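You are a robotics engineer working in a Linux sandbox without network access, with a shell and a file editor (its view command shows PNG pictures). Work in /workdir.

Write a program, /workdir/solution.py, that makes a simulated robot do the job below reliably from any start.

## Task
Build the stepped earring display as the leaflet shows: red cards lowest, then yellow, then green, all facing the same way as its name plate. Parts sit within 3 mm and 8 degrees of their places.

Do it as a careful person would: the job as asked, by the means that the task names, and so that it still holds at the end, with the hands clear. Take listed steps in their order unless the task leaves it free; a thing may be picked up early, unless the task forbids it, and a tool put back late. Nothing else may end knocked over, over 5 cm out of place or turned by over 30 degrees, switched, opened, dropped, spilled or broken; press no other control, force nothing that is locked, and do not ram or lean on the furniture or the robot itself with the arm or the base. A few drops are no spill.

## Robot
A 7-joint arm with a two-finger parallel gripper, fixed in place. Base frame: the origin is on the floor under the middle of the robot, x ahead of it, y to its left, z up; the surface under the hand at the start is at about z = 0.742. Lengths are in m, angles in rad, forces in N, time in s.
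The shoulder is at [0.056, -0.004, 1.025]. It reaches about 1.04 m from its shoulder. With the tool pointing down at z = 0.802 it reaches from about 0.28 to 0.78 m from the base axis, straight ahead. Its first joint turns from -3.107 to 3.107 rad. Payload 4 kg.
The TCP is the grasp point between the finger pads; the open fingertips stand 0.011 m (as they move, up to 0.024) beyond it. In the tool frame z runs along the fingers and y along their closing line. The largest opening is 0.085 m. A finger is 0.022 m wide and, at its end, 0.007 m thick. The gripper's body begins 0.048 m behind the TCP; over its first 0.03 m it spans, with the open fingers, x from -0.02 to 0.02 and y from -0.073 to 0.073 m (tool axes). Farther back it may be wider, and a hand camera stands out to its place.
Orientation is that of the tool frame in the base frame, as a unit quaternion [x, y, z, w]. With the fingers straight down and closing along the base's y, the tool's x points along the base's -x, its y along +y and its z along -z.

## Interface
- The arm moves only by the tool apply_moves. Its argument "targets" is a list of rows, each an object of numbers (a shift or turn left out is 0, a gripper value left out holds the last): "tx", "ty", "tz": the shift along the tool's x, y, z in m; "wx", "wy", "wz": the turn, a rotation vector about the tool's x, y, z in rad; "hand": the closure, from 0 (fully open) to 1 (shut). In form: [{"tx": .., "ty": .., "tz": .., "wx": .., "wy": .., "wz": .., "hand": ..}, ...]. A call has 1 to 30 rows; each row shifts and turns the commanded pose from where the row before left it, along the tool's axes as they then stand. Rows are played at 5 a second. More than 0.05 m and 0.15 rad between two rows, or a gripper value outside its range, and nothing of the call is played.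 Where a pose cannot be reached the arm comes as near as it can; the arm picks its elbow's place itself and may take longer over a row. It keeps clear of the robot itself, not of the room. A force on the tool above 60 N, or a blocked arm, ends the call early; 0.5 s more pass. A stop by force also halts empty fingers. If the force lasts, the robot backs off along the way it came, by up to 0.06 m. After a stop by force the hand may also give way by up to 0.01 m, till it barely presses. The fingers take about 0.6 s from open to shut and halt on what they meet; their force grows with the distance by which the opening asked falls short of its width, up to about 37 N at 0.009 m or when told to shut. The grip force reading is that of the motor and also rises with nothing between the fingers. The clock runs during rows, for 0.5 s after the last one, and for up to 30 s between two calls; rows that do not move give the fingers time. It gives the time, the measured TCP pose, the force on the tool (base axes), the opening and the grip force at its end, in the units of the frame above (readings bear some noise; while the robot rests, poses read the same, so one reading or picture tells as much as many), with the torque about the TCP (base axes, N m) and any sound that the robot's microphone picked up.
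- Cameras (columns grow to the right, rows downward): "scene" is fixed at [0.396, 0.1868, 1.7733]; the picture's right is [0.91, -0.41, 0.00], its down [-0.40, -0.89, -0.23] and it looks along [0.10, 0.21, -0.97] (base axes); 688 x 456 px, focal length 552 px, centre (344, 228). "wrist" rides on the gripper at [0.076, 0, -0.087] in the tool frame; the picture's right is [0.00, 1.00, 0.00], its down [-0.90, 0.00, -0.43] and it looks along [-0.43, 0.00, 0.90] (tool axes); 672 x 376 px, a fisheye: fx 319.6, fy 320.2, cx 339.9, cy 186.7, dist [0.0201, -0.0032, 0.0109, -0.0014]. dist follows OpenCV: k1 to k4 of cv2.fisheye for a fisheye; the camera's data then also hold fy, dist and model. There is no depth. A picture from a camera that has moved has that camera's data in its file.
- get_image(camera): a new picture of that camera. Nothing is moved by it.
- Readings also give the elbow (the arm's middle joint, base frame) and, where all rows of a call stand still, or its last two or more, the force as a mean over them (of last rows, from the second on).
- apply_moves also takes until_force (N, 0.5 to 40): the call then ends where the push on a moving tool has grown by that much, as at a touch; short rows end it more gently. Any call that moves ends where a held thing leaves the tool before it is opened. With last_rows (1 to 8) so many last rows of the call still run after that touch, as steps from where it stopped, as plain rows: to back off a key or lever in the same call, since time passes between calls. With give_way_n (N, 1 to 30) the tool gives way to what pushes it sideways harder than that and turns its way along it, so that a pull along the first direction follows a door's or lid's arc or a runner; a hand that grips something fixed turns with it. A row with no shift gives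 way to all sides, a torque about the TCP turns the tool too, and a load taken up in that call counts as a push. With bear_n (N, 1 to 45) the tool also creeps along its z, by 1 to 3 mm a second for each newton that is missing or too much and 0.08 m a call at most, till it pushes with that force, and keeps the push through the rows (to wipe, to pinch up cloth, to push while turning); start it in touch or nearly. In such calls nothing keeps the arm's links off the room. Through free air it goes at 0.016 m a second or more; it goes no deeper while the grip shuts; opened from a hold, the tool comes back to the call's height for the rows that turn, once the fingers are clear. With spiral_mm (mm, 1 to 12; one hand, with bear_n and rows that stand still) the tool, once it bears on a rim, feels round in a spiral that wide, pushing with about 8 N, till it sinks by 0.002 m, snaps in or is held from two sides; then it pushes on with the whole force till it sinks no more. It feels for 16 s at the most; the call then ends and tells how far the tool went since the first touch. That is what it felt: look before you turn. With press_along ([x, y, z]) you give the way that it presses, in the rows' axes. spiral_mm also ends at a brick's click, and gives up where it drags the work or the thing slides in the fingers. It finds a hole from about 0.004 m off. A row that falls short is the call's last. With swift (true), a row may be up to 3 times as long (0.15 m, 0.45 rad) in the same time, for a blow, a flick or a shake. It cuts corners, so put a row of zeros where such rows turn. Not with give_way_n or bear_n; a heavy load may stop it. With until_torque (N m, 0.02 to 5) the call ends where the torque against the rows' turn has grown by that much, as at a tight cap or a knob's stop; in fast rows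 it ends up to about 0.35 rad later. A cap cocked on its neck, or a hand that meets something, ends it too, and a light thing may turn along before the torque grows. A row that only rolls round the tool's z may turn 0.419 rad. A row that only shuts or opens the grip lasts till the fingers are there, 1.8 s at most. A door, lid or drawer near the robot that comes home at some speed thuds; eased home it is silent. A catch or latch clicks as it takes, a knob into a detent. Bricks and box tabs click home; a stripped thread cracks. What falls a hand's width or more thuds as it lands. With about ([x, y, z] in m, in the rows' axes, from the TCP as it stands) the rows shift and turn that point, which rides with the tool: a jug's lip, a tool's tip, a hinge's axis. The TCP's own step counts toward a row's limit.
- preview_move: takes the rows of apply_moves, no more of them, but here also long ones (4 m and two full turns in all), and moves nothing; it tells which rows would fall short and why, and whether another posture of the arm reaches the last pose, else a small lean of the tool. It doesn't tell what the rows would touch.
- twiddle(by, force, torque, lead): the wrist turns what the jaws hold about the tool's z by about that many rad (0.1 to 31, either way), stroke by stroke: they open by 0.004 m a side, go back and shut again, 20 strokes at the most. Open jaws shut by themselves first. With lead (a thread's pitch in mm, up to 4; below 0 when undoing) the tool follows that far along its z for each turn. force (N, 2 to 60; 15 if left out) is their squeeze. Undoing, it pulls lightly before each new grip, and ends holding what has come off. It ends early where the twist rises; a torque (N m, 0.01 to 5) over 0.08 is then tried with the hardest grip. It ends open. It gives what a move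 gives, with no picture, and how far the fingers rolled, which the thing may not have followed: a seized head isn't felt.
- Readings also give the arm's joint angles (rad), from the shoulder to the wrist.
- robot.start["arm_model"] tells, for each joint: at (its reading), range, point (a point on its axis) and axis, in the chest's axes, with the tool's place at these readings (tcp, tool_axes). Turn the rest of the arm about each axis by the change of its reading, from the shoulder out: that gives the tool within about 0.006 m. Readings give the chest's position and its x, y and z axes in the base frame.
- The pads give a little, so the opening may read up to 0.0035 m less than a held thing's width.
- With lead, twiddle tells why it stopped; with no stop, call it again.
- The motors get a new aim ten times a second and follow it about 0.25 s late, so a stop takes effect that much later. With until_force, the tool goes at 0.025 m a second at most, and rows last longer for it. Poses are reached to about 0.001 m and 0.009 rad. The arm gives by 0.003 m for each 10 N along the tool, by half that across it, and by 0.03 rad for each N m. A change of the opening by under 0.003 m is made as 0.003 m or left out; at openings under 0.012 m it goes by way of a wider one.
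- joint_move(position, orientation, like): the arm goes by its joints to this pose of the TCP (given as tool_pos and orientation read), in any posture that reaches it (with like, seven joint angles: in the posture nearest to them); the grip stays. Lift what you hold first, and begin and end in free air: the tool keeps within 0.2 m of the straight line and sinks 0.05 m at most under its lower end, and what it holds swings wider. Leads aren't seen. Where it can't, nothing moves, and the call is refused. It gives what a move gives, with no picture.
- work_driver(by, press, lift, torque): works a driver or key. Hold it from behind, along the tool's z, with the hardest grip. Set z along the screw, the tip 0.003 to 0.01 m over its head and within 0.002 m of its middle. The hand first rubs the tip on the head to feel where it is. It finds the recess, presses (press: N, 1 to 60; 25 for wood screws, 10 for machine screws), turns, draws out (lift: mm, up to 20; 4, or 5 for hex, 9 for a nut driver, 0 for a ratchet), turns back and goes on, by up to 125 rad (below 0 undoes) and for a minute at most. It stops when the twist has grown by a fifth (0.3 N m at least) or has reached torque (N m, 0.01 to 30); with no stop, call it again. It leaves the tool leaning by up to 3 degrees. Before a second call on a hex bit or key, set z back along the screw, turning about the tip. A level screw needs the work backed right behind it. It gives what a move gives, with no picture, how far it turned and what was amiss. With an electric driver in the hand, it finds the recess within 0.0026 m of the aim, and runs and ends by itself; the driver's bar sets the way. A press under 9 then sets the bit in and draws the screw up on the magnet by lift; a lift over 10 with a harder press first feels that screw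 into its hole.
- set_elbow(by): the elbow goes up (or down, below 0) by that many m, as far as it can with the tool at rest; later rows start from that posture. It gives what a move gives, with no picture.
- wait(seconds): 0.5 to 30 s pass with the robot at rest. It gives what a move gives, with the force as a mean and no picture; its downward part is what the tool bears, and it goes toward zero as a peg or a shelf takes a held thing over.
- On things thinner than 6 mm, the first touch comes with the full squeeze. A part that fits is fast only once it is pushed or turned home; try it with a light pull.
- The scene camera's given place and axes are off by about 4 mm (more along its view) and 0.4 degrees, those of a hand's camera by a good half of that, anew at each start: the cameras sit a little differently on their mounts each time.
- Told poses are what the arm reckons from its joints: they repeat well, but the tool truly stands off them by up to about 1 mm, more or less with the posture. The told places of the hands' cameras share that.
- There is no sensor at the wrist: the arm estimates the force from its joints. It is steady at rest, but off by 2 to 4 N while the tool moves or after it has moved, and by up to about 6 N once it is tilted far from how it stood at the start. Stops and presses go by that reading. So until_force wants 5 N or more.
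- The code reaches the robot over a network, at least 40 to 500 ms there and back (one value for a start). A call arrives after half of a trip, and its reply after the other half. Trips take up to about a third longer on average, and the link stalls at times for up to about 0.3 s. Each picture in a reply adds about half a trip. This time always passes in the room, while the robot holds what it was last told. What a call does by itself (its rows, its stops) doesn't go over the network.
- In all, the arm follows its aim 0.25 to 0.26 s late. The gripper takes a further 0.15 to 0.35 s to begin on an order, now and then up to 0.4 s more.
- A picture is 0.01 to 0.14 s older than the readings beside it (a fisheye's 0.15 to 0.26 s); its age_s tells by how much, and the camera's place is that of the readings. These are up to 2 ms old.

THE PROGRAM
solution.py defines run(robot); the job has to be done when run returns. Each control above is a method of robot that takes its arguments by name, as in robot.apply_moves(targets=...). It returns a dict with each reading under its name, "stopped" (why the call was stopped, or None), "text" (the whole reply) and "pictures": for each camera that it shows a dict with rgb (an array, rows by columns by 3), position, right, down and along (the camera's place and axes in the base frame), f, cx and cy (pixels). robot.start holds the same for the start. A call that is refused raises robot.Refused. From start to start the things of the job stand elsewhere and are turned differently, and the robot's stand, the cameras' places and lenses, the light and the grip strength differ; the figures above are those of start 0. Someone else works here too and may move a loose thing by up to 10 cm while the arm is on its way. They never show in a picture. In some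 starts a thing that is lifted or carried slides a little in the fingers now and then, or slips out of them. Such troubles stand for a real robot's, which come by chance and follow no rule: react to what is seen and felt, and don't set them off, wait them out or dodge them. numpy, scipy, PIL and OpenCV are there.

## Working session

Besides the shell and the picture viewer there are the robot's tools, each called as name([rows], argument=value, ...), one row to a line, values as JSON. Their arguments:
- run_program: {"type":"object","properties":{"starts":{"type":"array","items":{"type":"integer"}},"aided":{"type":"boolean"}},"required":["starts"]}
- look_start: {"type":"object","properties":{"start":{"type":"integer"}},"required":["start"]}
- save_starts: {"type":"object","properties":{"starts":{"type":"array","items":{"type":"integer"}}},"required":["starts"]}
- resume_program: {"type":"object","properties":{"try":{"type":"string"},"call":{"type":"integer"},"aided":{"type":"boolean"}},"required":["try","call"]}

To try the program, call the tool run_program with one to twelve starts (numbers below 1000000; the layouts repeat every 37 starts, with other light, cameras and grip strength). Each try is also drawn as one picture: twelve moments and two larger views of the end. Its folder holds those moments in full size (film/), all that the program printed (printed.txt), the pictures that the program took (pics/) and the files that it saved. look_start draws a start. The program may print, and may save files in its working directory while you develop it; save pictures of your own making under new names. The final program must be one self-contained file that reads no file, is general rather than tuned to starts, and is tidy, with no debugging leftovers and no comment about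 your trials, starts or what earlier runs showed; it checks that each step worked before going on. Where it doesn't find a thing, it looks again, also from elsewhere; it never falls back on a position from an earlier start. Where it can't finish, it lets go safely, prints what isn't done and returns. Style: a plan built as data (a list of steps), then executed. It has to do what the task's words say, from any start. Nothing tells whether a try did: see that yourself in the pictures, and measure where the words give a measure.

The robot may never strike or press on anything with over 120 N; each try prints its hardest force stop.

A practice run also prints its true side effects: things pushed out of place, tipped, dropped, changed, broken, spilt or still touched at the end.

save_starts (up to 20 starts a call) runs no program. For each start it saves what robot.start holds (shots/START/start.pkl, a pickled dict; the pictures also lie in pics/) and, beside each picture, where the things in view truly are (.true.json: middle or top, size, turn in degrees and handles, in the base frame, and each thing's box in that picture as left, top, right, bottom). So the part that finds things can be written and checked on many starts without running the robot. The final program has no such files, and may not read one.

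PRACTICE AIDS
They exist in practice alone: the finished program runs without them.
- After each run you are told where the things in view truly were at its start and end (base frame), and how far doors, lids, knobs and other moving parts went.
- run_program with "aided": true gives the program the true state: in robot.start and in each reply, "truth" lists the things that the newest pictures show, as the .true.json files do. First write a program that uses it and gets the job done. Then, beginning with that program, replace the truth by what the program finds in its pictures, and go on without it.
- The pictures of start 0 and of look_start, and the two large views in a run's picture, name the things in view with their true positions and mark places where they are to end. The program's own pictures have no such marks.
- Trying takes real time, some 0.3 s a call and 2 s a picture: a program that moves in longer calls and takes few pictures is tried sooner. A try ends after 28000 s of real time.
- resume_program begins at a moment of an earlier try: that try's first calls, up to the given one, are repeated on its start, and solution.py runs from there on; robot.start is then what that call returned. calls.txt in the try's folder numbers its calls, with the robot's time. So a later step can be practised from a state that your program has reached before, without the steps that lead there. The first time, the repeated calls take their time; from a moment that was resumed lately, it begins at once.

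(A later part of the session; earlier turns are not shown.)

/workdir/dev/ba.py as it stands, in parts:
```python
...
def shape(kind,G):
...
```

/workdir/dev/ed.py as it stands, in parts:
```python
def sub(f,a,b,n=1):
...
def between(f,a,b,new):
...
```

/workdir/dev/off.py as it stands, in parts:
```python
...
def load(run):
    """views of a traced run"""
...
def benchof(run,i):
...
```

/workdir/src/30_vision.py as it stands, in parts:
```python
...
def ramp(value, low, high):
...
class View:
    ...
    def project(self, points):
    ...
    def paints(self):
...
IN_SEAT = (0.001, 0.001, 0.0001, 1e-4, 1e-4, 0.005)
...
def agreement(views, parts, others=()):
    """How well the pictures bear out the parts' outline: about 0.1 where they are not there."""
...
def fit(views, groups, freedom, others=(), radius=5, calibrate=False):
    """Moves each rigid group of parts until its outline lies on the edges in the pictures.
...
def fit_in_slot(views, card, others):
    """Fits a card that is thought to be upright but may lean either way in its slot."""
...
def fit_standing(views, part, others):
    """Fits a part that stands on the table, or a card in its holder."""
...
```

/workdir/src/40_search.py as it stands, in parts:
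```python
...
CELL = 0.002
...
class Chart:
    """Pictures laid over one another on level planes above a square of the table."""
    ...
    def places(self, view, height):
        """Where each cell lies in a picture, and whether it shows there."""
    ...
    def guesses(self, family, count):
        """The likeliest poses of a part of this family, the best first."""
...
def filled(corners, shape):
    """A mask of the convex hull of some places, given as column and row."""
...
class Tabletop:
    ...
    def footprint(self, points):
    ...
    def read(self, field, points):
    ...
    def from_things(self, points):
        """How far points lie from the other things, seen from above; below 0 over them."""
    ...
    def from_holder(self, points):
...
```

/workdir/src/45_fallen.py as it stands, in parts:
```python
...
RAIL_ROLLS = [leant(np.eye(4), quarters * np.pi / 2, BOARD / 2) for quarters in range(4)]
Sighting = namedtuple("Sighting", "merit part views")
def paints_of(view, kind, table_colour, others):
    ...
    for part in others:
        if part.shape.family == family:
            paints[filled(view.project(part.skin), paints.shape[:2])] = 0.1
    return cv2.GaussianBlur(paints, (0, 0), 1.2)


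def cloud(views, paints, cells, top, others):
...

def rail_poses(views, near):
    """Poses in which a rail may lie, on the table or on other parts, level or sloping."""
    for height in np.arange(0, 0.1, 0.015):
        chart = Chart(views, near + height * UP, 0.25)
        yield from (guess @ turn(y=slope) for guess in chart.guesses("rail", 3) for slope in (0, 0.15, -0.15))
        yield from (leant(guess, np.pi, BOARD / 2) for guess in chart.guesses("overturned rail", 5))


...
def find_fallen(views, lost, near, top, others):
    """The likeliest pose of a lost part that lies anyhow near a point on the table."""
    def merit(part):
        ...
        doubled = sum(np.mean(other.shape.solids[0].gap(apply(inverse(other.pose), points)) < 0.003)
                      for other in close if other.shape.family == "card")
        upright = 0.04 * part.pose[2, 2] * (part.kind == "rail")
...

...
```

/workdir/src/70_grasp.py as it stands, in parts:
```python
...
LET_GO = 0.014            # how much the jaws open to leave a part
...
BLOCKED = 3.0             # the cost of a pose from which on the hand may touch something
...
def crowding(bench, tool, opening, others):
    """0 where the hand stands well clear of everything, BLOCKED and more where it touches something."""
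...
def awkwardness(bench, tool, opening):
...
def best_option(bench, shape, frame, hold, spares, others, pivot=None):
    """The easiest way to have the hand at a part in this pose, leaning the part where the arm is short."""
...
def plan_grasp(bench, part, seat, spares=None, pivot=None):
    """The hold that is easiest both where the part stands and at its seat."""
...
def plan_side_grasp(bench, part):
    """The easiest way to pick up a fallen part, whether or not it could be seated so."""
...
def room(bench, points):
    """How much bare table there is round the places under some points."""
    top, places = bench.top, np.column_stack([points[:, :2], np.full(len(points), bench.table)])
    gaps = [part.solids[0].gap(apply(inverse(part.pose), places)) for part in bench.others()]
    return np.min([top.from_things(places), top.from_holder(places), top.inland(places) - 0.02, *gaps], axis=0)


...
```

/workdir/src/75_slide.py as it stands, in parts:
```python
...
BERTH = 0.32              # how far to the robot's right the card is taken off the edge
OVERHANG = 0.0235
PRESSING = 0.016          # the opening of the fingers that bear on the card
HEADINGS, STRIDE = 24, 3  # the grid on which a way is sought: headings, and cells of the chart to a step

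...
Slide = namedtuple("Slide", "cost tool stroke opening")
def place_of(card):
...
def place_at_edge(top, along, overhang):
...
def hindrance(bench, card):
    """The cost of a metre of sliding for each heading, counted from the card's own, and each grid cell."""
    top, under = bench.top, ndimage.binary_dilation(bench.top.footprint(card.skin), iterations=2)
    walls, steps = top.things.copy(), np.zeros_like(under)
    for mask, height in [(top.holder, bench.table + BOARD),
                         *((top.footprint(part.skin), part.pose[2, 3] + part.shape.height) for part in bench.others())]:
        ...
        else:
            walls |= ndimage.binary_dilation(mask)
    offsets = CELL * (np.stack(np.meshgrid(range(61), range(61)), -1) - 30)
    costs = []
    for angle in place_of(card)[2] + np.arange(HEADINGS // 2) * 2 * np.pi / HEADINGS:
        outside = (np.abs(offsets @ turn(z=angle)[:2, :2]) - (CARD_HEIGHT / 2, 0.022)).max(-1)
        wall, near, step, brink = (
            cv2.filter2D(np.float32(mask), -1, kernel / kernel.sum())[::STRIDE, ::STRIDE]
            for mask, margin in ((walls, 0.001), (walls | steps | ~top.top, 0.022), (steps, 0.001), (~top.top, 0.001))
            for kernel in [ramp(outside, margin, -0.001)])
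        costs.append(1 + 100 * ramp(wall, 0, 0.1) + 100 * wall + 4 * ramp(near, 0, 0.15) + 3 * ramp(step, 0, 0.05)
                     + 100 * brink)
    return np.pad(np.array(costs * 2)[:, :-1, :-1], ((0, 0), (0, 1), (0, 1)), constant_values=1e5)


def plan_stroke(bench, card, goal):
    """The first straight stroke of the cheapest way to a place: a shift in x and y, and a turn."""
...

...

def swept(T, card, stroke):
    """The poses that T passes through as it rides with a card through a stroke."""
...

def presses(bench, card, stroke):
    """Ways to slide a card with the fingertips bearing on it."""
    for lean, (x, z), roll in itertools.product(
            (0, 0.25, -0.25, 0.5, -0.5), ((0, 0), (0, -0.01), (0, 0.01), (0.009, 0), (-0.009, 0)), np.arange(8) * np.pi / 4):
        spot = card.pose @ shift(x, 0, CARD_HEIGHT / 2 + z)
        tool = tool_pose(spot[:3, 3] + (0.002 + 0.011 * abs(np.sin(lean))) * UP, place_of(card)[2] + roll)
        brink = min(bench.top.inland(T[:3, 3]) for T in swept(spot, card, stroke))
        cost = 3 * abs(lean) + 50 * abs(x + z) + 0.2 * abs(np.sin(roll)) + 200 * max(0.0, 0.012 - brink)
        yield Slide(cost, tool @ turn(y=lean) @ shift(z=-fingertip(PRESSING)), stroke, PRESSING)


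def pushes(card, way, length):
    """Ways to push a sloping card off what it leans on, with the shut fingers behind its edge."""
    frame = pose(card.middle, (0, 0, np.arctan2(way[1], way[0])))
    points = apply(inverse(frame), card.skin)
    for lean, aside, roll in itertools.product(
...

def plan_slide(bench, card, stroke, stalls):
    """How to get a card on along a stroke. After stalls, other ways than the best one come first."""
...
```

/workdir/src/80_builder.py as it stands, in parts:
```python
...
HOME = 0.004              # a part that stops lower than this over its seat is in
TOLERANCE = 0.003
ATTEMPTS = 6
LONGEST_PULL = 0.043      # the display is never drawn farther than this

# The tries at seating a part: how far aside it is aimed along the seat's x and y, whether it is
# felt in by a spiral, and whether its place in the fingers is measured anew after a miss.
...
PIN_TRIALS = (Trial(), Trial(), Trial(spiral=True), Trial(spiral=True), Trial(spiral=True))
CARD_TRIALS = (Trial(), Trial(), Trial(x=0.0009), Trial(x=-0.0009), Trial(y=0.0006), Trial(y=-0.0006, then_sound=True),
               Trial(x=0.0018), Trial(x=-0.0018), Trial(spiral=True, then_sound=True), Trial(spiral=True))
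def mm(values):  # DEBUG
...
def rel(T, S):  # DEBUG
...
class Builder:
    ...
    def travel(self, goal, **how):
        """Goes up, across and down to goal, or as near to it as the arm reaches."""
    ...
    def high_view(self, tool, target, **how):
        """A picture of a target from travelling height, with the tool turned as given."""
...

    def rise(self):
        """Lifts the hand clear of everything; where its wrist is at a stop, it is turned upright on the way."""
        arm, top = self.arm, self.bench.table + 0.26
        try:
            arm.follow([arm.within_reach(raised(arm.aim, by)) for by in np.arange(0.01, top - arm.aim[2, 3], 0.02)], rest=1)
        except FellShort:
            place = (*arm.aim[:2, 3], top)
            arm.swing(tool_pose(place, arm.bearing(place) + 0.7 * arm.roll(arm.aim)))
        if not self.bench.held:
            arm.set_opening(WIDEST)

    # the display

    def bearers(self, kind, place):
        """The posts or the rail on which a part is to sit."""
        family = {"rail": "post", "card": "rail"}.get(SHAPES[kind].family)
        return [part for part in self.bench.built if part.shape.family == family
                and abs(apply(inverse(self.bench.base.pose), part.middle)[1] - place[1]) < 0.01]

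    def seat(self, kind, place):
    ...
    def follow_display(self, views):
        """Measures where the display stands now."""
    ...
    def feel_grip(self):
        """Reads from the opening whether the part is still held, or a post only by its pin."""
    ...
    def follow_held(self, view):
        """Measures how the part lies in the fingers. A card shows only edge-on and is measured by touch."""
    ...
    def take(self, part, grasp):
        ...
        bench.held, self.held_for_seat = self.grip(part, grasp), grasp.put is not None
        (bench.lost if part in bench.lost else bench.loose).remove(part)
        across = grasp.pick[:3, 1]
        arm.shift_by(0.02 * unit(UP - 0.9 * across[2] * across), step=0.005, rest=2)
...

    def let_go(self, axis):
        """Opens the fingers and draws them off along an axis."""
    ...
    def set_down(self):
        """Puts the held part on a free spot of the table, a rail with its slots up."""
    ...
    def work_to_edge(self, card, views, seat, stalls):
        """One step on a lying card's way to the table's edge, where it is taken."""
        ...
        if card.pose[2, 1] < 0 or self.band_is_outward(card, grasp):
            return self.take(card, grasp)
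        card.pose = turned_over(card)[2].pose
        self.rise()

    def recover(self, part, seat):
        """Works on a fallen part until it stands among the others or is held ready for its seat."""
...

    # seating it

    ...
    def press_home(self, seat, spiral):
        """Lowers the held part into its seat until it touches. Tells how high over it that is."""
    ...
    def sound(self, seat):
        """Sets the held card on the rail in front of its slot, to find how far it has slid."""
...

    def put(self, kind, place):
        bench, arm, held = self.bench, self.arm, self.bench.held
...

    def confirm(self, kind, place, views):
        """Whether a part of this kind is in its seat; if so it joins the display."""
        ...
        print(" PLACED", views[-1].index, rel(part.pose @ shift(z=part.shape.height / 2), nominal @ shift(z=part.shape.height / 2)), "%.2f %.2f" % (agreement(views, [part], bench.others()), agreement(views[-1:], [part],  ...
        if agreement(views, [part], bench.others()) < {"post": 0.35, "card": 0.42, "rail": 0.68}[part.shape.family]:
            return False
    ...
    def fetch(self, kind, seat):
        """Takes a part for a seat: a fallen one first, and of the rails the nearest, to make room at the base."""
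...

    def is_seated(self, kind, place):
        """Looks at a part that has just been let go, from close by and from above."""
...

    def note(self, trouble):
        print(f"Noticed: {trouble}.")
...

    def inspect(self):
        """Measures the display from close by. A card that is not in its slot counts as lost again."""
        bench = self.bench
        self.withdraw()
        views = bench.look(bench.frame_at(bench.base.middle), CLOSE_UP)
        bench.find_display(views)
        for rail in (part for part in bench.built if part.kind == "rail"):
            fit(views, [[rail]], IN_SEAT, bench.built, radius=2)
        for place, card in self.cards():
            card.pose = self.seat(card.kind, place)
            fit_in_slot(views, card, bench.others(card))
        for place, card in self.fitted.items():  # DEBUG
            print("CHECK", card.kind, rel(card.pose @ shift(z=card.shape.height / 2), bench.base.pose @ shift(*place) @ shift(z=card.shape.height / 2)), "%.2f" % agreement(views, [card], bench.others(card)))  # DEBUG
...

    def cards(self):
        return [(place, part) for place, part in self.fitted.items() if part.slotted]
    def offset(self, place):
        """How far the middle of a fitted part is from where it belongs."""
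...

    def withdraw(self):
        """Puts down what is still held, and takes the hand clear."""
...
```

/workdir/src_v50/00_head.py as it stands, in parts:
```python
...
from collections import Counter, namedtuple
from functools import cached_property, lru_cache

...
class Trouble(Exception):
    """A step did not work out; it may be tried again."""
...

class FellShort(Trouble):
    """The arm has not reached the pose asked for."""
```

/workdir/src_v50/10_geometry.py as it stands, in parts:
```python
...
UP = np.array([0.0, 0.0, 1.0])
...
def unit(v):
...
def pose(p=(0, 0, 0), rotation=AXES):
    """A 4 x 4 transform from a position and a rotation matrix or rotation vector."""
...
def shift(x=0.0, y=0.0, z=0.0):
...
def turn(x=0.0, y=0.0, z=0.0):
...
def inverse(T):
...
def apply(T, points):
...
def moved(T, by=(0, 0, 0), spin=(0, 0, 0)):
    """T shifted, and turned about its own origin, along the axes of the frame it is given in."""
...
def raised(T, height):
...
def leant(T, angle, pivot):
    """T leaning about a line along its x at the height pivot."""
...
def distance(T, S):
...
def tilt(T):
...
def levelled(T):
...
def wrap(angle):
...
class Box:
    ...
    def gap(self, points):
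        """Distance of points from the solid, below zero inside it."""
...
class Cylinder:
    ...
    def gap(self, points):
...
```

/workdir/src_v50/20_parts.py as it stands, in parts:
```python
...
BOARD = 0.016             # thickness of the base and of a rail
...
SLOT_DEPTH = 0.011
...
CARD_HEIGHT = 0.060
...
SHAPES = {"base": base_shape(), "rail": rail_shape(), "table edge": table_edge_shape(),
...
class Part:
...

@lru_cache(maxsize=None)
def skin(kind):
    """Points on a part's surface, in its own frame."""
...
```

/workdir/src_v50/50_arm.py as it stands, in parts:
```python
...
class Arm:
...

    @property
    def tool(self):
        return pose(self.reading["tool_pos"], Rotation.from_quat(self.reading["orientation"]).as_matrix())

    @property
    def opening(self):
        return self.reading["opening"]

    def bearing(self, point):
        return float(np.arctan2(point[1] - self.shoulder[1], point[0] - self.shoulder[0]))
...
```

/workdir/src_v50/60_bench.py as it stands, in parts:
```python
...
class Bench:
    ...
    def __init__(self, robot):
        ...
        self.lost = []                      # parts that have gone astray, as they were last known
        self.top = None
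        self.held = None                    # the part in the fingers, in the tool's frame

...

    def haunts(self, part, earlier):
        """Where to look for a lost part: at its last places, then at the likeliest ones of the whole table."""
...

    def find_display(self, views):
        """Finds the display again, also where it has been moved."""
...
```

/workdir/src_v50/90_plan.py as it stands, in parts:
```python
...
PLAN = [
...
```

View /workdir/pics/m1.png

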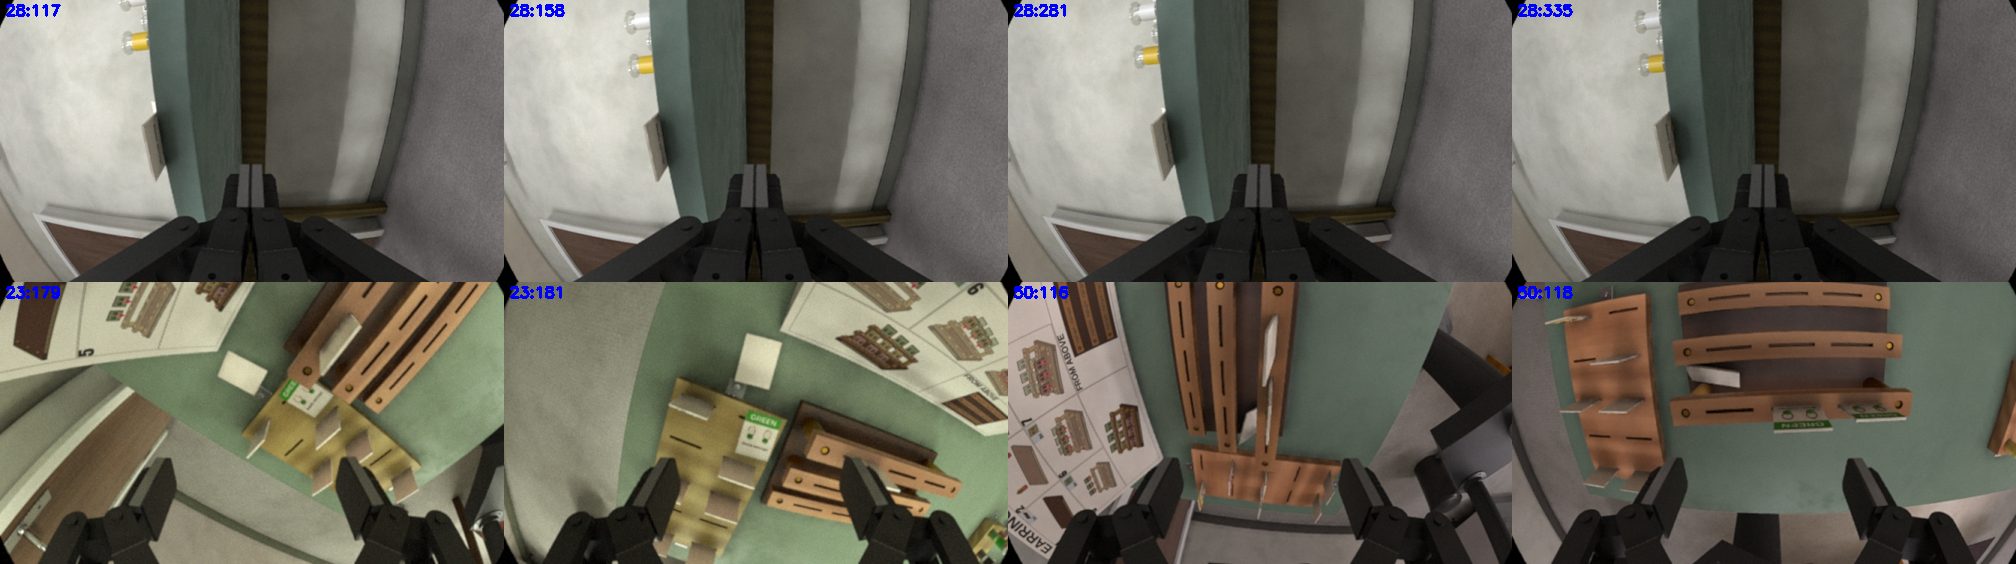

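```bash
cd /workdir && cp -r src src_v51 && cat > /tmp/e.py <<'E'
exec(open('/workdir/dev/ed.py').read())
sub('20_parts.py','@lru_cache(maxsize=None)\ndef hand_skin','@lru_cache(maxsize=64)\ndef hand_skin')
between('75_slide.py','def plan_stroke','def swept','''def cheapest_route(costs, metres, first, last):
    """The cells of the cheapest way through a grid that wraps round, as rows."""
    moves = np.array([(1, 0, 0), (0, 1, 0), (0, 0, 1), (0, 1, 1), (0, 1, -1)])
    nodes = np.arange(costs.size, dtype=np.int32).reshape(costs.shape)
    there = np.stack([np.roll(nodes, move, (0, 1, 2)) for move in moves], -1)
    weights = costs.ravel()[there]
    weights += costs[..., None]
    weights *= np.linalg.norm(moves * metres, axis=1)
    graph = csr_matrix((weights.ravel(), there.ravel(), np.arange(0, there.size + 1, len(moves))))
    route, end = ([np.ravel_multi_index(cell, costs.shape, mode="wrap")] for cell in (first, last))
    onward = dijkstra(graph, directed=False, indices=end[0], return_predecessors=True)[1]
    while onward[route[-1]] >= 0:
        route.append(onward[route[-1]])
    return np.column_stack(np.unravel_index(route, costs.shape)).astype(float)


def plan_stroke(bench, card, goal):
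    """The first straight stroke of the cheapest way to a place: a shift in x and y, and a turn."""
    def cost_of(cells):
        lengths = np.linalg.norm(np.diff(cells, axis=0) * metres, axis=1)
        return lengths * ndimage.map_coordinates(costs, (cells[1:] + cells[:-1]).T / 2, order=1, mode="grid-wrap")

    def cell_of(place):
        return np.rint((place - [*bench.top.corner[:2], start[2]]) / scale).astype(int)[::-1]

    costs, start = hindrance(bench, card), place_of(card)
    scale = np.array([STRIDE * CELL, STRIDE * CELL, 2 * np.pi / HEADINGS])
    metres = scale[::-1] * [0.03, 1, 1]
    cells = cheapest_route(costs, metres, cell_of(start), cell_of(goal))
    cells[:, 0] = np.unwrap(cells[:, 0] * scale[2]) / scale[2]
    spent = np.cumsum([0, *cost_of(cells)])
    reach = max(k for k in range(len(cells)) if cost_of(np.linspace(cells[0], cells[k], 100)).sum() < spent[k] + 0.06)
    stroke = (cells[reach] - cells[0])[::-1] * scale
    print("  route %d of %d cost %.2f" % (reach, len(cells) - 1, spent[-1]), mm(stroke))  # DEBUG
    bench.route = cells  # DEBUG
    return stroke


''')
E
python /tmp/e.py; cat > /tmp/a.py <<'E'
exec(open('/workdir/dev/off.py').read())
import tracemalloc
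B,e,get=benchof('051_start223',178);b=B.bench;card=Part('green card',e['found'])
tracemalloc.start()
st=plan_stroke(b,card,place_at_edge(b.top,BERTH,-.025));print(tracemalloc.get_traced_memory()[1]/1e6);tracemalloc.stop()
print('radius',np.hypot(*(card.middle-b.arm.shoulder)[:2]),'things',b.top.from_things([card.middle]))
rows=[]
for s in presses(b,card,st):
    T=swept(s.tool,card,s.stroke)
    rows.append((s.cost+max(awkwardness(b,t,s.opening) for t in T),s.cost,[round(b.arm.strain(t),1) for t in T],[round(crowding(b,t,s.opening,b.others()),1) for t in T],[round(crowding(b,t,s.opening,[]),1) for t in T]))
for r in sorted(rows,key=lambda r:r[0])[:3]: print(r[0],r[1],*map(np.array,r[2:]))
for r in sorted(rows,key=lambda r:r[1]+r[2][0]+r[3][0])[:3]: print(r[0],r[1],*map(np.array,r[2:]))
top=b.top;im=np.dstack([top.top*100,top.things*255,top.holder*155]).astype(np.uint8)
for p in b.others(): im[top.footprint(p.skin)]=(100,100,100) if p.kind=='base' else 200
for c in b.route: im[int(c[1]*3),int(c[2]*3)]=255
cv2.imwrite('pics/m1.png',im[::-1])
E
python /tmp/a.py
```

```text
  route 15 of 128 cost 1.76 [  48.   -42.  1570.8]
144.679515
radius 0.7566945931054455 things [0.05]
16.327413768178655 1.3414213562373094 [0.2 0.  0.  0.  0.  0.  0. ] [ 0.9 10.3 15.   2.9  3.9  9.   8.8] [0.6 0.8 1.1 1.4 1.8 2.  2.7]
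21.077656094141958 1.3914213562373094 [1. 0. 0. 0. 0. 0. 0.] [ 0.6  1.  13.4  1.5  6.9 16.8 19.7] [0.6 0.8 1.2 1.4 1.6 1.6 2.1]
21.377324598557454 0.8914213562373096 [0.4 0.  0.  0.  0.  0.  0. ] [ 0.2  2.5 14.6  3.4 18.7 20.5 18.4] [0.2 0.5 0.6 1.  1.3 1.5 2.2]
inf 0.8914213562373096 [0.4 0.  0.4 inf inf 0.8 0.2] [ 0.   2.  13.9  2.4 17.5 20.3 22.9] [0.  0.  0.  0.  0.1 1.3 2.2]
23.340169358865804 1.3914213562373094 [0. 0. 0. 0. 0. 0. 0.] [ 0.  10.6 18.7 12.7 19.5 21.9 17. ] [0.  0.  0.2 0.6 1.1 1.4 2.2]
inf 1.3914213562373094 [0.  0.  0.4 inf inf 0.8 0.1] [ 0.  10.6 18.5 12.2 18.3 21.7 22.4] [0.  0.  0.  0.  0.  1.2 2.2]
```

View /workdir/pics/m1.png

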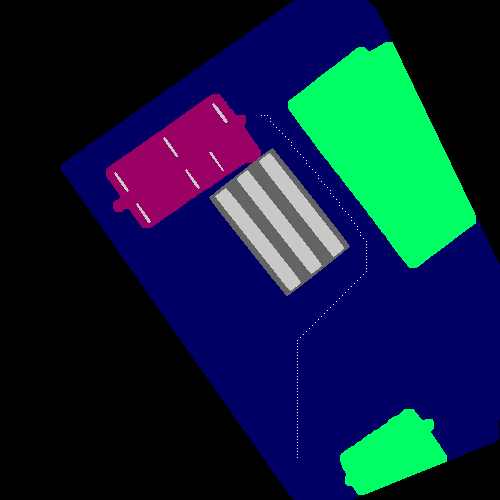

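```bash
cd /workdir && cat > /tmp/e.py <<'E'
exec(open('/workdir/dev/ed.py').read())
# ---- sliding
sub('75_slide.py','''PRESSING = 0.016          # the opening of the fingers that bear on the card
''','''PRESSING = 0.016          # the opening of the fingers that bear on the card; it is wider to turn it
''')
sub('75_slide.py','''    walls, steps = top.things.copy(), np.zeros_like(under)
''','''    walls, tall, steps = top.things.copy(), top.things.copy(), np.zeros_like(under)
''')
sub('75_slide.py','''            walls |= ndimage.binary_dilation(mask)
    offsets = CELL * (np.stack(np.meshgrid(range(61), range(61)), -1) - 30)
''','''            walls |= ndimage.binary_dilation(mask)
        tall |= mask & (height > bench.table + 0.04)
    offsets = CELL * (np.stack(np.meshgrid(range(61), range(61)), -1) - 30)
    cramped = covering(tall, np.float32(np.linalg.norm(offsets, axis=2) < 0.06))
    remote = ramp(np.linalg.norm((top.grid[::STRIDE, ::STRIDE] - bench.arm.shoulder)[..., :2], axis=2), 0.76, 0.86)
''')
sub('75_slide.py','''            cv2.filter2D(np.float32(mask), -1, kernel / kernel.sum())[::STRIDE, ::STRIDE]
            for mask, margin in ((walls, 0.001), (walls | steps | ~top.top, 0.022), (steps, 0.001), (~top.top, 0.001))
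            for kernel in [ramp(outside, margin, -0.001)])''','''            covering(mask, ramp(outside, margin, -0.001))
            for mask, margin in ((walls, 0.001), (walls | steps | ~top.top, 0.022), (steps, 0.001), (~top.top, 0.001)))''')
sub('75_slide.py','+ 100 * brink)','+ 100 * brink + 20 * cramped + 20 * remote)')
sub('75_slide.py','''    top, under = bench.top, ndimage''','''    def covering(mask, kernel):
        return cv2.filter2D(np.float32(mask), -1, kernel / kernel.sum())[::STRIDE, ::STRIDE]

    top, under = bench.top, ndimage''')
between('75_slide.py','def presses','def pushes','''def presses(bench, card, stroke):
    """Ways to slide a card with the fingertips bearing on it."""
    twisting = abs(stroke[2]) / (1 + 15 * np.hypot(*stroke[:2]))
    touches = ((0, 0, 0), (0, 0, 1), (0, -0.01, 0), (0, 0.01, 0), (0.009, 0, 0), (-0.009, 0, 0))
    for lean, (x, z, wide), roll in itertools.product((0, 0.25, -0.25, 0.5, -0.5), touches, np.arange(8) * np.pi / 4):
        opening = PRESSING + wide * (0.008 + 0.014 * np.sin(roll) ** 4)
        spot = card.pose @ shift(x, 0, CARD_HEIGHT / 2 + z)
        tool = tool_pose(spot[:3, 3] + (0.002 + 0.011 * abs(np.sin(lean))) * UP, place_of(card)[2] + roll)
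        brink = min(bench.top.inland(T[:3, 3]) for T in swept(spot, card, stroke))
        cost = (3 * abs(lean) + 50 * abs(x + z) + 0.2 * abs(np.sin(roll)) + 200 * max(0.0, 0.012 - brink)
                + twisting * (PRESSING / opening) ** 2 + 20 * wide * (1 - abs(card.pose[2, 1])))
        yield Slide(cost, tool @ turn(y=lean) @ shift(z=-fingertip(opening)), stroke, opening)


''')
between('75_slide.py','def plan_slide',None,'''def easiest(bench, card, slides):
    """The best of some slides, cut short where the hand has no room to go on. None where none will do."""
    best, least = None, 3 * BLOCKED
    for slide in slides:
        tools, cost = swept(slide.tool, card, slide.stroke), 0.0
        for done, tool in zip(np.linspace(0, 1, len(tools)), tools):
            cost = max(cost, slide.cost + (awkwardness(bench, tool, slide.opening) if slide.cost < least else 0))
            if cost >= min(least, 2 * BLOCKED):
                break
            if done and cost + BLOCKED * (1 - done) < least:
                best, least = slide._replace(cost=cost, stroke=done * slide.stroke), cost + BLOCKED * (1 - done)
    return best


def plan_slide(bench, card, stroke, stalls):
    """How to get a card on along a stroke. After stalls, other ways than the best one come first.

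    A card that lies face down is turned by less than a quarter at a time, so that its ends are not mixed up.
    """
    downhill = card.pose[:3, 1] * np.sign(card.pose[2, 1]) * [1, 1, 0]
    way = unit(stroke * [1, 1, 0])
    if card.middle[2] > bench.table + 0.005:
        stroke = stroke * 0.12 / max(0.12, np.hypot(*stroke[:2]))
    if card.pose[2, 1] > 0:
        stroke = stroke * 1.35 / max(1.35, abs(stroke[2]))
    choices = [presses(bench, card, stroke)] if downhill @ way < 0.12 and np.linalg.norm(downhill) < 0.55 else []
    if np.linalg.norm(downhill) > 0.1:
        level = np.cross(UP, downhill) * (1 if np.cross(UP, downhill) @ way > 0 else -1)
        choices += [pushes(card, downhill, 0.04), pushes(card, level, 0.05), pushes(card, -level, 0.05)]
    for slides in (choices * 2)[stalls % len(choices):]:
        best = easiest(bench, card, slides)
        if best:
            print("  press" if best.opening else "  push", "%.1f" % best.cost, mm(best.stroke), "lean %.2f" % (np.pi - tilt(best.tool)), mm(best.opening))  # DEBUG
            return best
    raise ShutIn(f"the fingers cannot get at the fallen {card.kind}")


''')
sub('00_head.py','''class FellShort''','''class ShutIn(Trouble):
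    """A fallen part cannot be got at where it lies."""


class FellShort''')
# ---- finding
sub('45_fallen.py','''        if part.shape.family == family:
            paints[filled(view.project(part.skin), paints.shape[:2])] = 0.1
''','''        if part.shape.family == family:
            paints[filled(view.project(part.skin), paints.shape[:2])] = 0.1
        elif family == "post" and part.kind == "rail":
            paints[filled(view.project(part.skin), paints.shape[:2])] *= 0.6
''')
sub('45_fallen.py','''def rail_poses(views, near):
    """Poses in which a rail may lie, on the table or on other parts, level or sloping."""
    for height in np.arange(0, 0.1, 0.015):
        chart = Chart(views, near + height * UP, 0.25)
        yield from (guess @ turn(y=slope) for guess in chart.guesses("rail", 3) for slope in (0, 0.15, -0.15))
        yield from (leant(guess, np.pi, BOARD / 2) for guess in chart.guesses("overturned rail", 5))
''','''def rail_poses(views, near, others):
    """Poses in which a rail may lie, on the table or on other parts, level or sloping."""
    def is_new(guess):
        return not any(other.kind == "rail" and distance(other.pose, guess) < 0.012
                       and abs(other.pose[:3, 0] @ guess[:3, 0]) > 0.99 for other in others)

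    def merit(at):
        return agreement(views, [Part("rail", at)])

    for height in np.arange(0, 0.1, 0.015):
        chart = Chart(views, near + height * UP, 0.25)
        for guess in filter(is_new, chart.guesses("rail", 5)):
            yield max((guess @ turn(y=slope) for slope in np.linspace(-0.48, 0.48, 13)), key=merit)
        for guess in filter(is_new, chart.guesses("overturned rail", 6)):
            yield max((guess @ turn(y=slope) @ RAIL_ROLLS[2] for slope in np.linspace(-0.48, 0.48, 13)), key=merit)
''')
sub('45_fallen.py','rail_poses(views, near)\n    else','rail_poses(views, near, others)\n    else')
sub('45_fallen.py','''for other in close if other.shape.family == "card")''','''for other in close if other.shape.family == part.shape.family)''')
between('60_bench.py','    def haunts','    def find_display','''    def haunts(self, part, earlier, others):
        """Poses at which to look for a lost part: its last ones, then the likeliest ones of the whole table."""
        yield from (part.pose, *earlier)
        frame = self.frame_at(self.base.middle)
        views = self.look(frame, OVERVIEW)
        tiles = apply(frame, list(itertools.product((-0.375, -0.125, 0.125, 0.375), (-0.25, 0), [0])))
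        sightings = [find_fallen(views, part, tile, self.top, others) for tile in tiles]
        for sighting in sorted(sightings, key=lambda sighting: -sighting.merit)[:4]:
            yield sighting.part.pose
        yield moved(part.pose, frame[:3, :3] @ (0.04, -0.04, 0))

    def seek(self, part, earlier=()):
        """Finds out how a lost part lies. Gives the pictures of it."""
        likely, certain = {"post": (0.42, 0.5), "card": (0.42, 0.66), "rail": (0.65, 0.72)}[part.shape.family]
        self.sighted.discard(part)
        others = self.others() + [other for other in self.lost if other in self.sighted]
        best = Sighting(likely, None, None)
        for guess in (Part(part.kind, at) for at in self.haunts(part, earlier, others)):
            frame = self.frame_at(guess.middle) @ shift(y=np.clip(self.top.from_things([guess.middle])[0] - 0.07, -0.15, 0))
            best = max(best, find_fallen(self.look(frame, AROUND), guess, frame[:3, 3], self.top, others),
                       key=lambda sighting: sighting.merit)
            if best.merit > certain:
                break
        if not best.part:
            raise Trouble(f"a fallen {part.kind} is not found")
        print("  found", best.views[-1].index, mm(best.part.middle))  # DEBUG
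        self.sighted.add(part)
        part.pose = best.part.pose
        if part.shape.family == "post":
            part.pose = part.pose @ turn(z=np.arctan2(part.pose[2, 1], part.pose[2, 0]))
        return best.views

''')
sub('60_bench.py','''        self.top = None
''','''        self.sighted = set()                # those of them that have been seen since
        self.vacant = []                    # the holder's slots from which cards have been taken
        self.top = None
''')
E
python /tmp/e.py; cat > dev/t19.py <<'E'
# offline: can a flat card be slid to the berth from random places?
exec(open('/workdir/dev/off.py').read())
import io,contextlib,multiprocessing as mp
cv2.setNumThreads(1)
def job(a):
    r,seed=a;log,_=load(r);rng=np.random.default_rng(seed);n=8+rng.integers(0,9)
    i=[k for k,e in enumerate(log) if len(e['built'])==n and e['held']][0]
    B,e,get=benchof(r,i);b=B.bench;b.held=None;top=b.top
    while True:
        p=np.array([*(e['tool'][:2,3]+rng.normal(0,.06,2)),b.table+.0012])
        card=Part('red card',pose(p,(0,0,rng.uniform(0,7)))@turn(x=rng.choice([-1,1])*np.pi/2)@shift(z=-.03))
        h=top.from_holder(card.skin)
        if top.from_holder([p])[0]<-.003: card.pose=raised(card.pose,BOARD)
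        elif h.min()<0: continue
        if top.from_things(card.skin).min()>0 and min(o.solids[0].gap(apply(inverse(o.pose),card.skin)).min() for o in b.others())>.003 and top.read(1.*top.top,[p])[0]>.9: break
    at=mm(apply(inverse(b.frame_at(b.base.middle)),card.middle)).astype(int);t0=time.process_time()
    with contextlib.redirect_stdout(io.StringIO()):
        for k in range(30):
            along,inland,_=apply(inverse(top.edge),card.middle);askew=abs(wrap(place_at_edge(top,0,0)[2]-place_of(card)[2]))
            if not(abs(along-BERTH)>.04 or inland>.09 or askew>.6): return r,seed,at,k,'ok',(time.process_time()-t0)/k
            try: s=plan_slide(b,card,plan_stroke(b,card,place_at_edge(top,BERTH,-.025)),0)
            except Trouble: return r,seed,at,k,'STUCK',mm(apply(inverse(b.frame_at(b.base.middle)),card.middle)).astype(int),n-8
            card.pose=swept(card.pose,card,s.stroke)[-1]
            if top.from_holder([card.middle])[0]>.02: card.pose=raised(card.pose,b.table+.0012-card.middle[2])
    return r,seed,at,k,'LOOP',mm(apply(inverse(b.frame_at(b.base.middle)),card.middle)).astype(int),n-8
if __name__=='__main__':
    runs=['046_start%d'%s for s in(155,156,165,166,170,171,172)]+['050_start%d'%s for s in(202,207,212,220,217)]
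    out=mp.Pool(int(sys.argv[2])).map(job,[(r,k*100+j) for j,r in enumerate(runs) for k in range(int(sys.argv[1]))],1)
    ok=[o for o in out if o[4]=='ok'];print(len(ok),'of',len(out),'steps',sorted(o[3] for o in ok),'cpu/step',np.mean([o[5] for o in ok]))
    for o in out:
        if o[4]!='ok': print(*o)
E
nproc; free -g | head -2; (time python dev/t12.py -r 051_start243:199,120 051_start233:127,357,379) 2>&1 | cut -c1-120
```

```text
2
               total        used        free      shared  buff/cache   available
Mem:               3           0           3           0           0           3
051_start243 120  fallen 0.92 z51 [0.34 0.11 0.93]| 0.82 z51 [ 0.34 -0.11 -0.93]| 0.60 z56 [0.34 0.12 0.93]|
051_start243 199  fallen 0.92 z46 [0.3  0.08 0.95]| 0.92 z46 [0.3  0.08 0.95]| 0.82 z46 [ 0.3  -0.08 -0.95]|
051_start233 127  fallen 0.75 z32 [ 0.01 -0.    1.  ]| 0.66 z32 [ 0.   -0.01 -1.  ]| 0.66 z32 [ 0.01  0.   -1.  ]|
051_start233 357  fallen 0.71 z62 [ 0.24 -0.    0.97]| 0.71 z62 [ 0.24 -0.    0.97]| 0.71 z62 [0.24 0.   0.97]|
051_start233 379  fallen 0.97 z20 [ 0.08 -0.11  0.99]| 0.97 z20 [ 0.08 -0.11  0.99]| 0.97 z20 [ 0.08 -0.11  0.99]|

real	1m18.852s
user	1m18.950s
sys	0m0.088s
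```

```bash
cd /workdir && (OMP_NUM_THREADS=1 OPENBLAS_NUM_THREADS=1 nohup python dev/t19.py 4 2 > /tmp/t19.txt 2>&1 &) ; sleep 8; cat > /tmp/e.py <<'E'
exec(open('/workdir/dev/ed.py').read())
B='80_builder.py'
sub('50_arm.py','''    def bearing(self, point):''','''    @property
    def is_twisted(self):
        """Whether the elbow has swung aside or the wrist has flipped over."""
        joints = self.reading["joint angles"]
        return abs(joints[2]) > 0.9 or joints[5] < 0

    def bearing(self, point):''')
between(B,'    def rise(self):','    # the display','''    def rise(self):
        """Lifts the hand clear of everything, and brings a twisted arm back into its easy posture."""
        arm, top = self.arm, self.bench.table + 0.28
        place = [*(arm.shoulder + 0.48 * arm.outward(arm.aim[:3, 3]))[:2], top]
        upright = tool_pose(place, arm.bearing(place) + 0.7 * arm.roll(arm.aim))
        try:
            arm.follow([arm.within_reach(raised(arm.aim, by)) for by in np.arange(0.01, top - arm.aim[2, 3], 0.02)], rest=1)
            if arm.is_twisted:
                arm.swing(upright)
        except FellShort:
            with suppress(FellShort):
                arm.swing(upright)
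        if arm.is_twisted:
            print("UNFOLD", arm.reading["joint angles"], mm(arm.tool[:3, 3] - place))  # DEBUG
            arm.unfold(upright)
        if not self.bench.held:
            arm.set_opening(WIDEST)

''')
sub('00_head.py','from functools','from contextlib import suppress\nfrom functools')
sub(B,'''        (bench.lost if part in bench.lost else bench.loose).remove(part)
''','''        if part.slotted and part in bench.loose:
            bench.vacant.append(levelled(part.pose))
        self.strike_off(part)
''')
sub(B,'''    def let_go(self, axis):''','''    def strike_off(self, part):
        """Forgets where a part was."""
        for parts in (self.bench.built, self.bench.loose, self.bench.lost):
            if part in parts:
                parts.remove(part)
        self.fitted = {place: other for place, other in self.fitted.items() if other is not part}

    def let_go(self, axis):''')
sub(B,'''            return self.take(card, grasp)
''','''            self.take(card, grasp)
            return self.arm.shift_by(0.05 * top.edge[:3, 1] + 0.03 * UP, step=0.01)
''')
between(B,'    def recover(self','    # seating it','''    def work_on(self, part, views, seat, stalls):
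        """One move on a fallen part: it is taken for its seat, or laid down elsewhere, or slid."""
        bench = self.bench
        direct, sideways = plan_grasp(bench, part, seat), plan_side_grasp(bench, part)
        print("  direct %.1f side %.1f" % (direct.cost, sideways.cost))  # DEBUG
        rails = self.rails_over(part)
        fenced = len(rails) < KIT["rail"] and any(
            (rail.middle - part.middle) @ self.arm.outward(rail.middle) < 0.04 for rail in rails)
        if (stalls < 3 and direct.cost < np.inf and direct.pick[2, 2] < -0.4
                and crowding(bench, direct.pick, direct.opening, bench.others()) < BLOCKED):
            self.take(part, direct)
        elif stalls < 3 and sideways.cost < 2.3 * BLOCKED:
            self.take(part, sideways)
            self.set_down()
        elif part.shape.family == "card" and stalls < 4 and not fenced:
            self.work_to_edge(part, views, seat, stalls)
        else:
            raise ShutIn(f"the fallen {part.kind} cannot be picked up")

    def recover(self, part, seat):
        """Works on a fallen part until it stands among the others or is held ready for its seat."""
        bench = self.bench
        self.rise()
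        trail = []
        for _ in range(MOVES):
            print("RESCUE", part.kind, self.arm.reading["t"])  # DEBUG
            views = bench.seek(part, [earlier.pose for earlier in trail[-1:]])
            if part.shape.family != "card" and tilt(part.pose) < 0.15 and part.pose[2, 3] < bench.table + 0.005:
                bench.lost.remove(part)
                bench.loose.append(Part(part.kind, raised(levelled(part.pose), bench.table - part.pose[2, 3])))
                return fit_standing(views, bench.loose[-1], bench.others(bench.loose[-1]))
            stalls = sum(np.abs(part.skin - earlier.skin).max() < 0.008 for earlier in trail)
            trail.append(Part(part.kind, part.pose))
            try:
                self.work_on(part, views, seat, stalls)
            except ShutIn:
                if not self.rails_over(part):
                    raise
                self.take_apart(max(self.rails_over(part), key=lambda rail: rail.middle[2]))
                trail = []
            if bench.held:
                return
            part = part if part in bench.lost else bench.lost[-1]
        raise Trouble(f"the fallen {part.kind} is not yet picked up")

    # a part that has fallen into the display

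    def rails_over(self, part):
        """The fitted rails, if the part lies on the base or leans on the display."""
        place = apply(inverse(self.bench.base.pose), part.middle) * [1, 1, 0]
        within = self.bench.base.solids[0].gap(place[None])[0] < 0.015
        return [rail for rail in self.bench.built if rail.kind == "rail" and within]

    def stow(self):
        """Puts the held card back into the holder."""
        def option(slot):
            return best_option(bench, held.shape, slot, inverse(held.pose), (LET_GO,), bench.others())

        bench, held = self.bench, self.bench.held
        bench.vacant.sort(key=lambda slot: option(slot).cost)
        slot = bench.vacant[0]
        self.insert(slot, lambda view: slot)
        bench.vacant.pop(0)
        card = Part(held.kind, slot, slotted=True)
        views = self.views_of_seat(card.kind, slot)
        fit_in_slot(views, card, bench.others())
        print(" STOWED", views[-1].index, rel(card.pose, slot), "%.2f" % agreement(views, [card], bench.others()))  # DEBUG
        if agreement(views, [card], bench.others()) < IN_PLACE["card"]:
            raise Trouble(f"the {card.kind} is not seen in the holder")
        bench.lost.pop()
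        bench.loose.append(card)

    def take_apart(self, rail):
        """Takes a rail off the display again, its cards first. A later pass of the plan puts them back."""
        def take_for(part, seats):
            grasp = min((plan_grasp(bench, part, seat) for seat in seats), key=lambda grasp: grasp.cost)
            if grasp.cost == np.inf:
                raise Trouble(f"the {part.kind} cannot be taken off")
            self.take(part, grasp)

        bench = self.bench
        print("APART", self.arm.reading["t"])  # DEBUG
        for place, card in self.cards():
            if rail in self.bearers(card.kind, place):
                take_for(card, bench.vacant)
                self.stow()
        take_for(rail, [rail.pose])
        self.set_down()
        self.recover(bench.lost[-1], rail.pose)

''')
sub(B,'''ATTEMPTS = 6
''','''ATTEMPTS = 6
MOVES = 20                # how many are made on a fallen part in one attempt
IN_PLACE = {"post": 0.35, "card": 0.42, "rail": 0.68}       # the agreement of a part that is in its seat
''')
between(B,'    def put(self','    def confirm','''    def insert(self, seat, measure):
        """Puts the held part into a seat and lets go. measure gives the seat's pose anew from a picture."""
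        bench, arm, held = self.bench, self.arm, self.bench.held
        self.feel_grip()
        is_card = held.shape.family == "card"
        option = best_option(bench, held.shape, seat, inverse(held.pose), (LET_GO,), bench.others())
        if option.tool is None:
            raise Trouble(f"the seat of the {held.kind} is out of reach")
        stance = inverse(seat) @ option.frame
        hover = stance @ shift(z=held.shape.depth + (0.016 if is_card else 0.01))
        view = self.high_view(option.tool, seat[:3, 3])
        self.follow_held(view)
        self.travel(measure(view) @ hover @ inverse(held.pose))
        for trial in CARD_TRIALS if is_card else PIN_TRIALS:
            view = bench.snap()
            self.follow_held(view)
            seat = measure(view)
            height = self.press_home(seat @ shift(trial.x, trial.y) @ stance, trial.spiral)
            if height < HOME + 0.0015 * (is_card and trial.spiral):
                return self.let_go((seat @ stance)[:3, 2])
            arm.follow([arm.within_reach(seat @ hover @ shift(z=z) @ inverse(held.pose)) for z in (-0.008, 0.008, 0)],
                       step=0.005, rest=2)
            if is_card and (trial.then_sound or height > SLOT_DEPTH + 0.003):
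                self.sound(seat)
        raise Trouble(f"the {held.kind} does not go into its seat")

    def put(self, kind, place):
        def measure(view):
            self.follow_display([view])
            if SHAPES[kind].family == "card":
                fit([view], [self.bearers(kind, place)], IN_SEAT, self.bench.others(), radius=2)
            return self.seat(kind, place)

        self.insert(self.seat(kind, place), measure)

''')
sub(B,'''{"post": 0.35, "card": 0.42, "rail": 0.68}[part.shape.family]''','IN_PLACE[part.shape.family]')
between(B,'    def is_seated','    def note','''    def views_of_seat(self, kind, seat):
        """Pictures of a part that has just been let go, from close by and from above."""
        aside = -0.055 * np.sign(seat[:3, 1] @ self.arm.outward(seat[:3, 3])) * (SHAPES[kind].family == "card")
        return [self.bench.snap(), self.high_view(self.arm.aim, apply(seat, (0, aside, 0)), opening=0.06)]

    def audit(self, views):
        """Measures the fitted rails and cards anew. A part that is not in its seat counts as lost again."""
        bench = self.bench
        for place, part in self.fitted.items():
            if part.slotted:
                part.pose = self.seat(part.kind, place)
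                fit_in_slot(views, part, bench.others(part))
            elif part.kind == "rail":
                fit(views, [[part]], IN_SEAT, bench.built, radius=2)
        print("  audit", *["%.2f" % agreement(views, [part], bench.others(part)) for part in self.fitted.values()])  # DEBUG
        for part in list(self.fitted.values())[::-1]:
            if agreement(views, [part], bench.others(part)) < 0.8 * IN_PLACE[part.shape.family]:
                print("GONE", part.kind)  # DEBUG
                self.strike_off(part)
                bench.lost.append(Part(part.kind, part.pose))

    def is_ready_for(self, kind, place):
        """Whether the parts are there that come before this one."""
        if SHAPES[kind].family == "card":
            return [part.kind for part in self.bench.built].count("rail") == KIT["rail"]
        return kind != "rail" or place[2] == BOARD or len(self.bearers(kind, place)) == 2

    def try_to_fit(self, kind, place, attempt):
        """One attempt at a part. After the first, the empty hand looks the whole table over anew."""
        bench = self.bench
        if bench.held and (bench.held.kind != kind or not self.held_for_seat or attempt % 3 == 2):
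            self.put_aside()
        if bench.held:
            if self.arm.is_twisted:
                self.rise()
            bench.find_display([self.high_view(self.arm.aim, bench.base.middle)])
        elif attempt:
            self.rise()
            views = bench.look_again(attempt)
            self.audit(views)
            if self.is_ready_for(kind, place) and self.confirm(kind, place, views):
                return
            bench.take_stock(views)
        if not bench.held and self.is_ready_for(kind, place):
            self.fetch(kind, self.seat(kind, place))
        if not self.is_ready_for(kind, place):
            return self.withdraw()
        self.put(kind, place)
        if not self.confirm(kind, place, self.views_of_seat(kind, self.seat(kind, place))):
            raise Trouble(f"the {kind} is not seen in its seat")

    def fit_part(self, kind, place):
        print(*[kind, np.array(place), self.arm.reading["t"]] * (place not in self.fitted and self.is_ready_for(kind, place)))  # DEBUG
        for attempt in range(ATTEMPTS):
            if place not in self.fitted and self.is_ready_for(kind, place):
                try:
                    self.try_to_fit(kind, place, attempt)
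                except Trouble as trouble:
                    self.note(trouble)
        if place not in self.fitted:
            raise Trouble("every attempt has failed" if self.is_ready_for(kind, place) else "an earlier part is missing")

''')
between(B,'    def inspect','    def cards','''    def inspect(self):
        """Measures the display from close by."""
        bench = self.bench
        self.withdraw()
        views = bench.look(bench.frame_at(bench.base.middle), CLOSE_UP)
        bench.find_display(views)
        self.audit(views)
        for place, card in self.fitted.items():  # DEBUG
            print("CHECK", card.kind, rel(card.pose @ shift(z=card.shape.height / 2), bench.base.pose @ shift(*place) @ shift(z=card.shape.height / 2)), "%.2f" % agreement(views, [card], bench.others(card)))  # DEBUG
        print("LEAN", *["%.0f" % (1000 * tilt(card.pose)) for _, card in self.cards()], "| off", *["%.1f" % (1000 * self.offset(place)) for place, _ in self.cards()])  # DEBUG

''')
between(B,'    def withdraw',None,'''    def put_aside(self):
        """Frees the hand: a card goes back into the holder if it can, anything else onto the table."""
        if self.bench.held.shape.family == "card" and self.held_for_seat and self.bench.vacant:
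            self.held_for_seat = False
            self.stow()
        else:
            self.set_down()

    def withdraw(self):
        """Puts down what is still held, and takes the hand clear."""
        if self.arm.is_twisted:
            self.rise()
        if self.bench.held:
            self.put_aside()
        self.rise()


''')
sub('70_grasp.py','''    return np.min([top.from_things(places)''','''    for card in (part for part in bench.lost if part.shape.family == "card"):
        lane = np.linspace(card.middle - 0.1 * top.edge[:3, 1], apply(top.edge, (BERTH, 0.05, 0)), 20)
        gaps.append(np.linalg.norm((places[:, None] - lane)[..., :2], axis=2).min(1) - 0.025)
    return np.min([top.from_things(places)''')
sub('70_grasp.py','''"""How much bare table there is round the places under some points."""''','''"""How much bare table there is round the places under some points. A lane is kept for a fallen card."""''')
E
python /tmp/e.py; cat > dev/t20.py <<'E'
# audit values in the logged whole-table looks and close-ups
exec(open('/workdir/dev/off.py').read())
for r in sys.argv[1:]:
    log,get=load(r);last=-1
    for i,e in enumerate(log):
        n=8 if 'look_again' in e['tag'] else 3 if 'inspect' in e['tag'] else 0
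        if n and (i+1==len(log) or log[i+1]['tag']!=e['tag']) and len(e['built'])>max(last,1):
            B,e,get=benchof(r,i);b=B.bench;last=len(b.built)
            for s in PLAN:
                for p in b.built:
                    if s.arguments and p.kind==s.arguments[0] and distance(p.pose,b.base.pose@shift(*s.arguments[1]))<.01: B.fitted[s.arguments[1]]=p
            V=[get(k) for k in range(i-n+1,i+1)];b.find_display(V);print(r[-3:],i,n,end='');B.audit(V)
E
python dev/t20.py 050_start188 050_start214 043_start139 046_start153 046_start174 051_start233 051_start239 051_start235 2>&1 | sed 's/0\././g'
```

```text
188 74 8  audit .59 .63 .40 .57 .87 .88 .84
188 133 8  audit .60 .64 .45 .54 .85 .78 .74 .68 .74 .74 .78 .76 .74 .75
188 150 3  audit .57 .71 .18 .26 .77 .84 .81 .80 .78 .78 .86 .87 .86 .74 .63 .69
GONE short post
GONE short post
214 48 8  audit .68 .70 .62 .67
214 80 8  audit .62 .67 .50 .58 .87 .86 .84
214 219 8  audit .66 .66 .52 .60 .88 .88 .79 .72 .70 .66
214 300 3  audit .49 .73 .13 .48 .77 .81 .85 .69 .62 .65 .82 .81 .74 .70 .74 .66
GONE short post
139 37 8  audit .75 .70
139 139 8  audit .77 .69 .56 .54 .87 .85 .80 .73
139 195 8  audit .77 .70 .60 .52 .87 .84 .74 .72 .73 .72
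139 238 8  audit .78 .69 .60 .49 .87 .83 .74 .76 .69 .72 .66
139 254 8  audit .78 .70 .57 .49 .88 .79 .76 .78 .69 .71 .66 .73
139 328 3  audit .64 .44 .53 .05 .76 .81 .82 .79 .79 .79 .72 .75 .70 .74 .77 .64
GONE short post
153 57 8  audit .53 .57 .52 .60 .65
153 139 8  audit .44 .49 .39 .46 .80 .73 .77 .71 .75 .78 .74 .72
153 200 3  audit .39 .55 -.00 .19 .74 .80 .68 .77 .81 .81 .84 .88 .85 .69 .82 .82
GONE short post
GONE short post
174 173 8  audit .66 .87
174 197 3  audit .72 .78 .61 .63 .81
174 271 8  audit .51 .68 .34 .54 .77 .84 .82 .67 .74 .71 .73
174 343 3  audit .58 .68 .02 .30 .81 .81 .76 .68 .69 .71 .78 .83 .84 .61 .77 .72
GONE short post
233 30 8  audit .73
233 68 8  audit .69 .66 .65
233 306 3  audit .41 .42 .71 .90 .91
233 352 8  audit .55 .48 .66 .65 .76 .27
GONE rail
GONE tall post
233 412 8  audit .76 .69 .36 .45 .80 .85 .18
GONE rail
233 719 3  audit .53 .58 .28 -.05 .66 .78 .07 .71 .79 .77 .63 .67 .65
GONE rail
GONE short post
GONE short post
239 119 8  audit .50 .62 .53 .56
239 137 8  audit .37 .64 .11 .56 .74
GONE short post
239 210 8  audit .45 .57 .35 .16 .74 .75 .62 .51 .68 .72
GONE short post
239 324 3  audit .41 .62 .06 .19 .78 .77 .72 .71 .70 .72 .83 .83 .84 .67 .74 .72
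GONE short post
GONE short post
235 85 8  audit .60 .63 .45 .51 .86 .79 .80 .65 .66
235 209 8  audit .59 .58 .49 .46 .86 .78 .75 .68 .72 .68 .66 .75
235 283 8  audit .60 .57 .39 .47 .83 .73 .77 .71 .75 .67 .67 .77 .70 .66
235 299 8  audit .60 .56 .38 .42 .80 .74 .76 .69 .74 .68 .65 .79 .69 .66 .68
235 498 3  audit .50 .68 .04 .26 .78 .81 .79 .74 .74 .66 .82 .84 .77 .70 .70 .62
GONE short post
GONE short post
```

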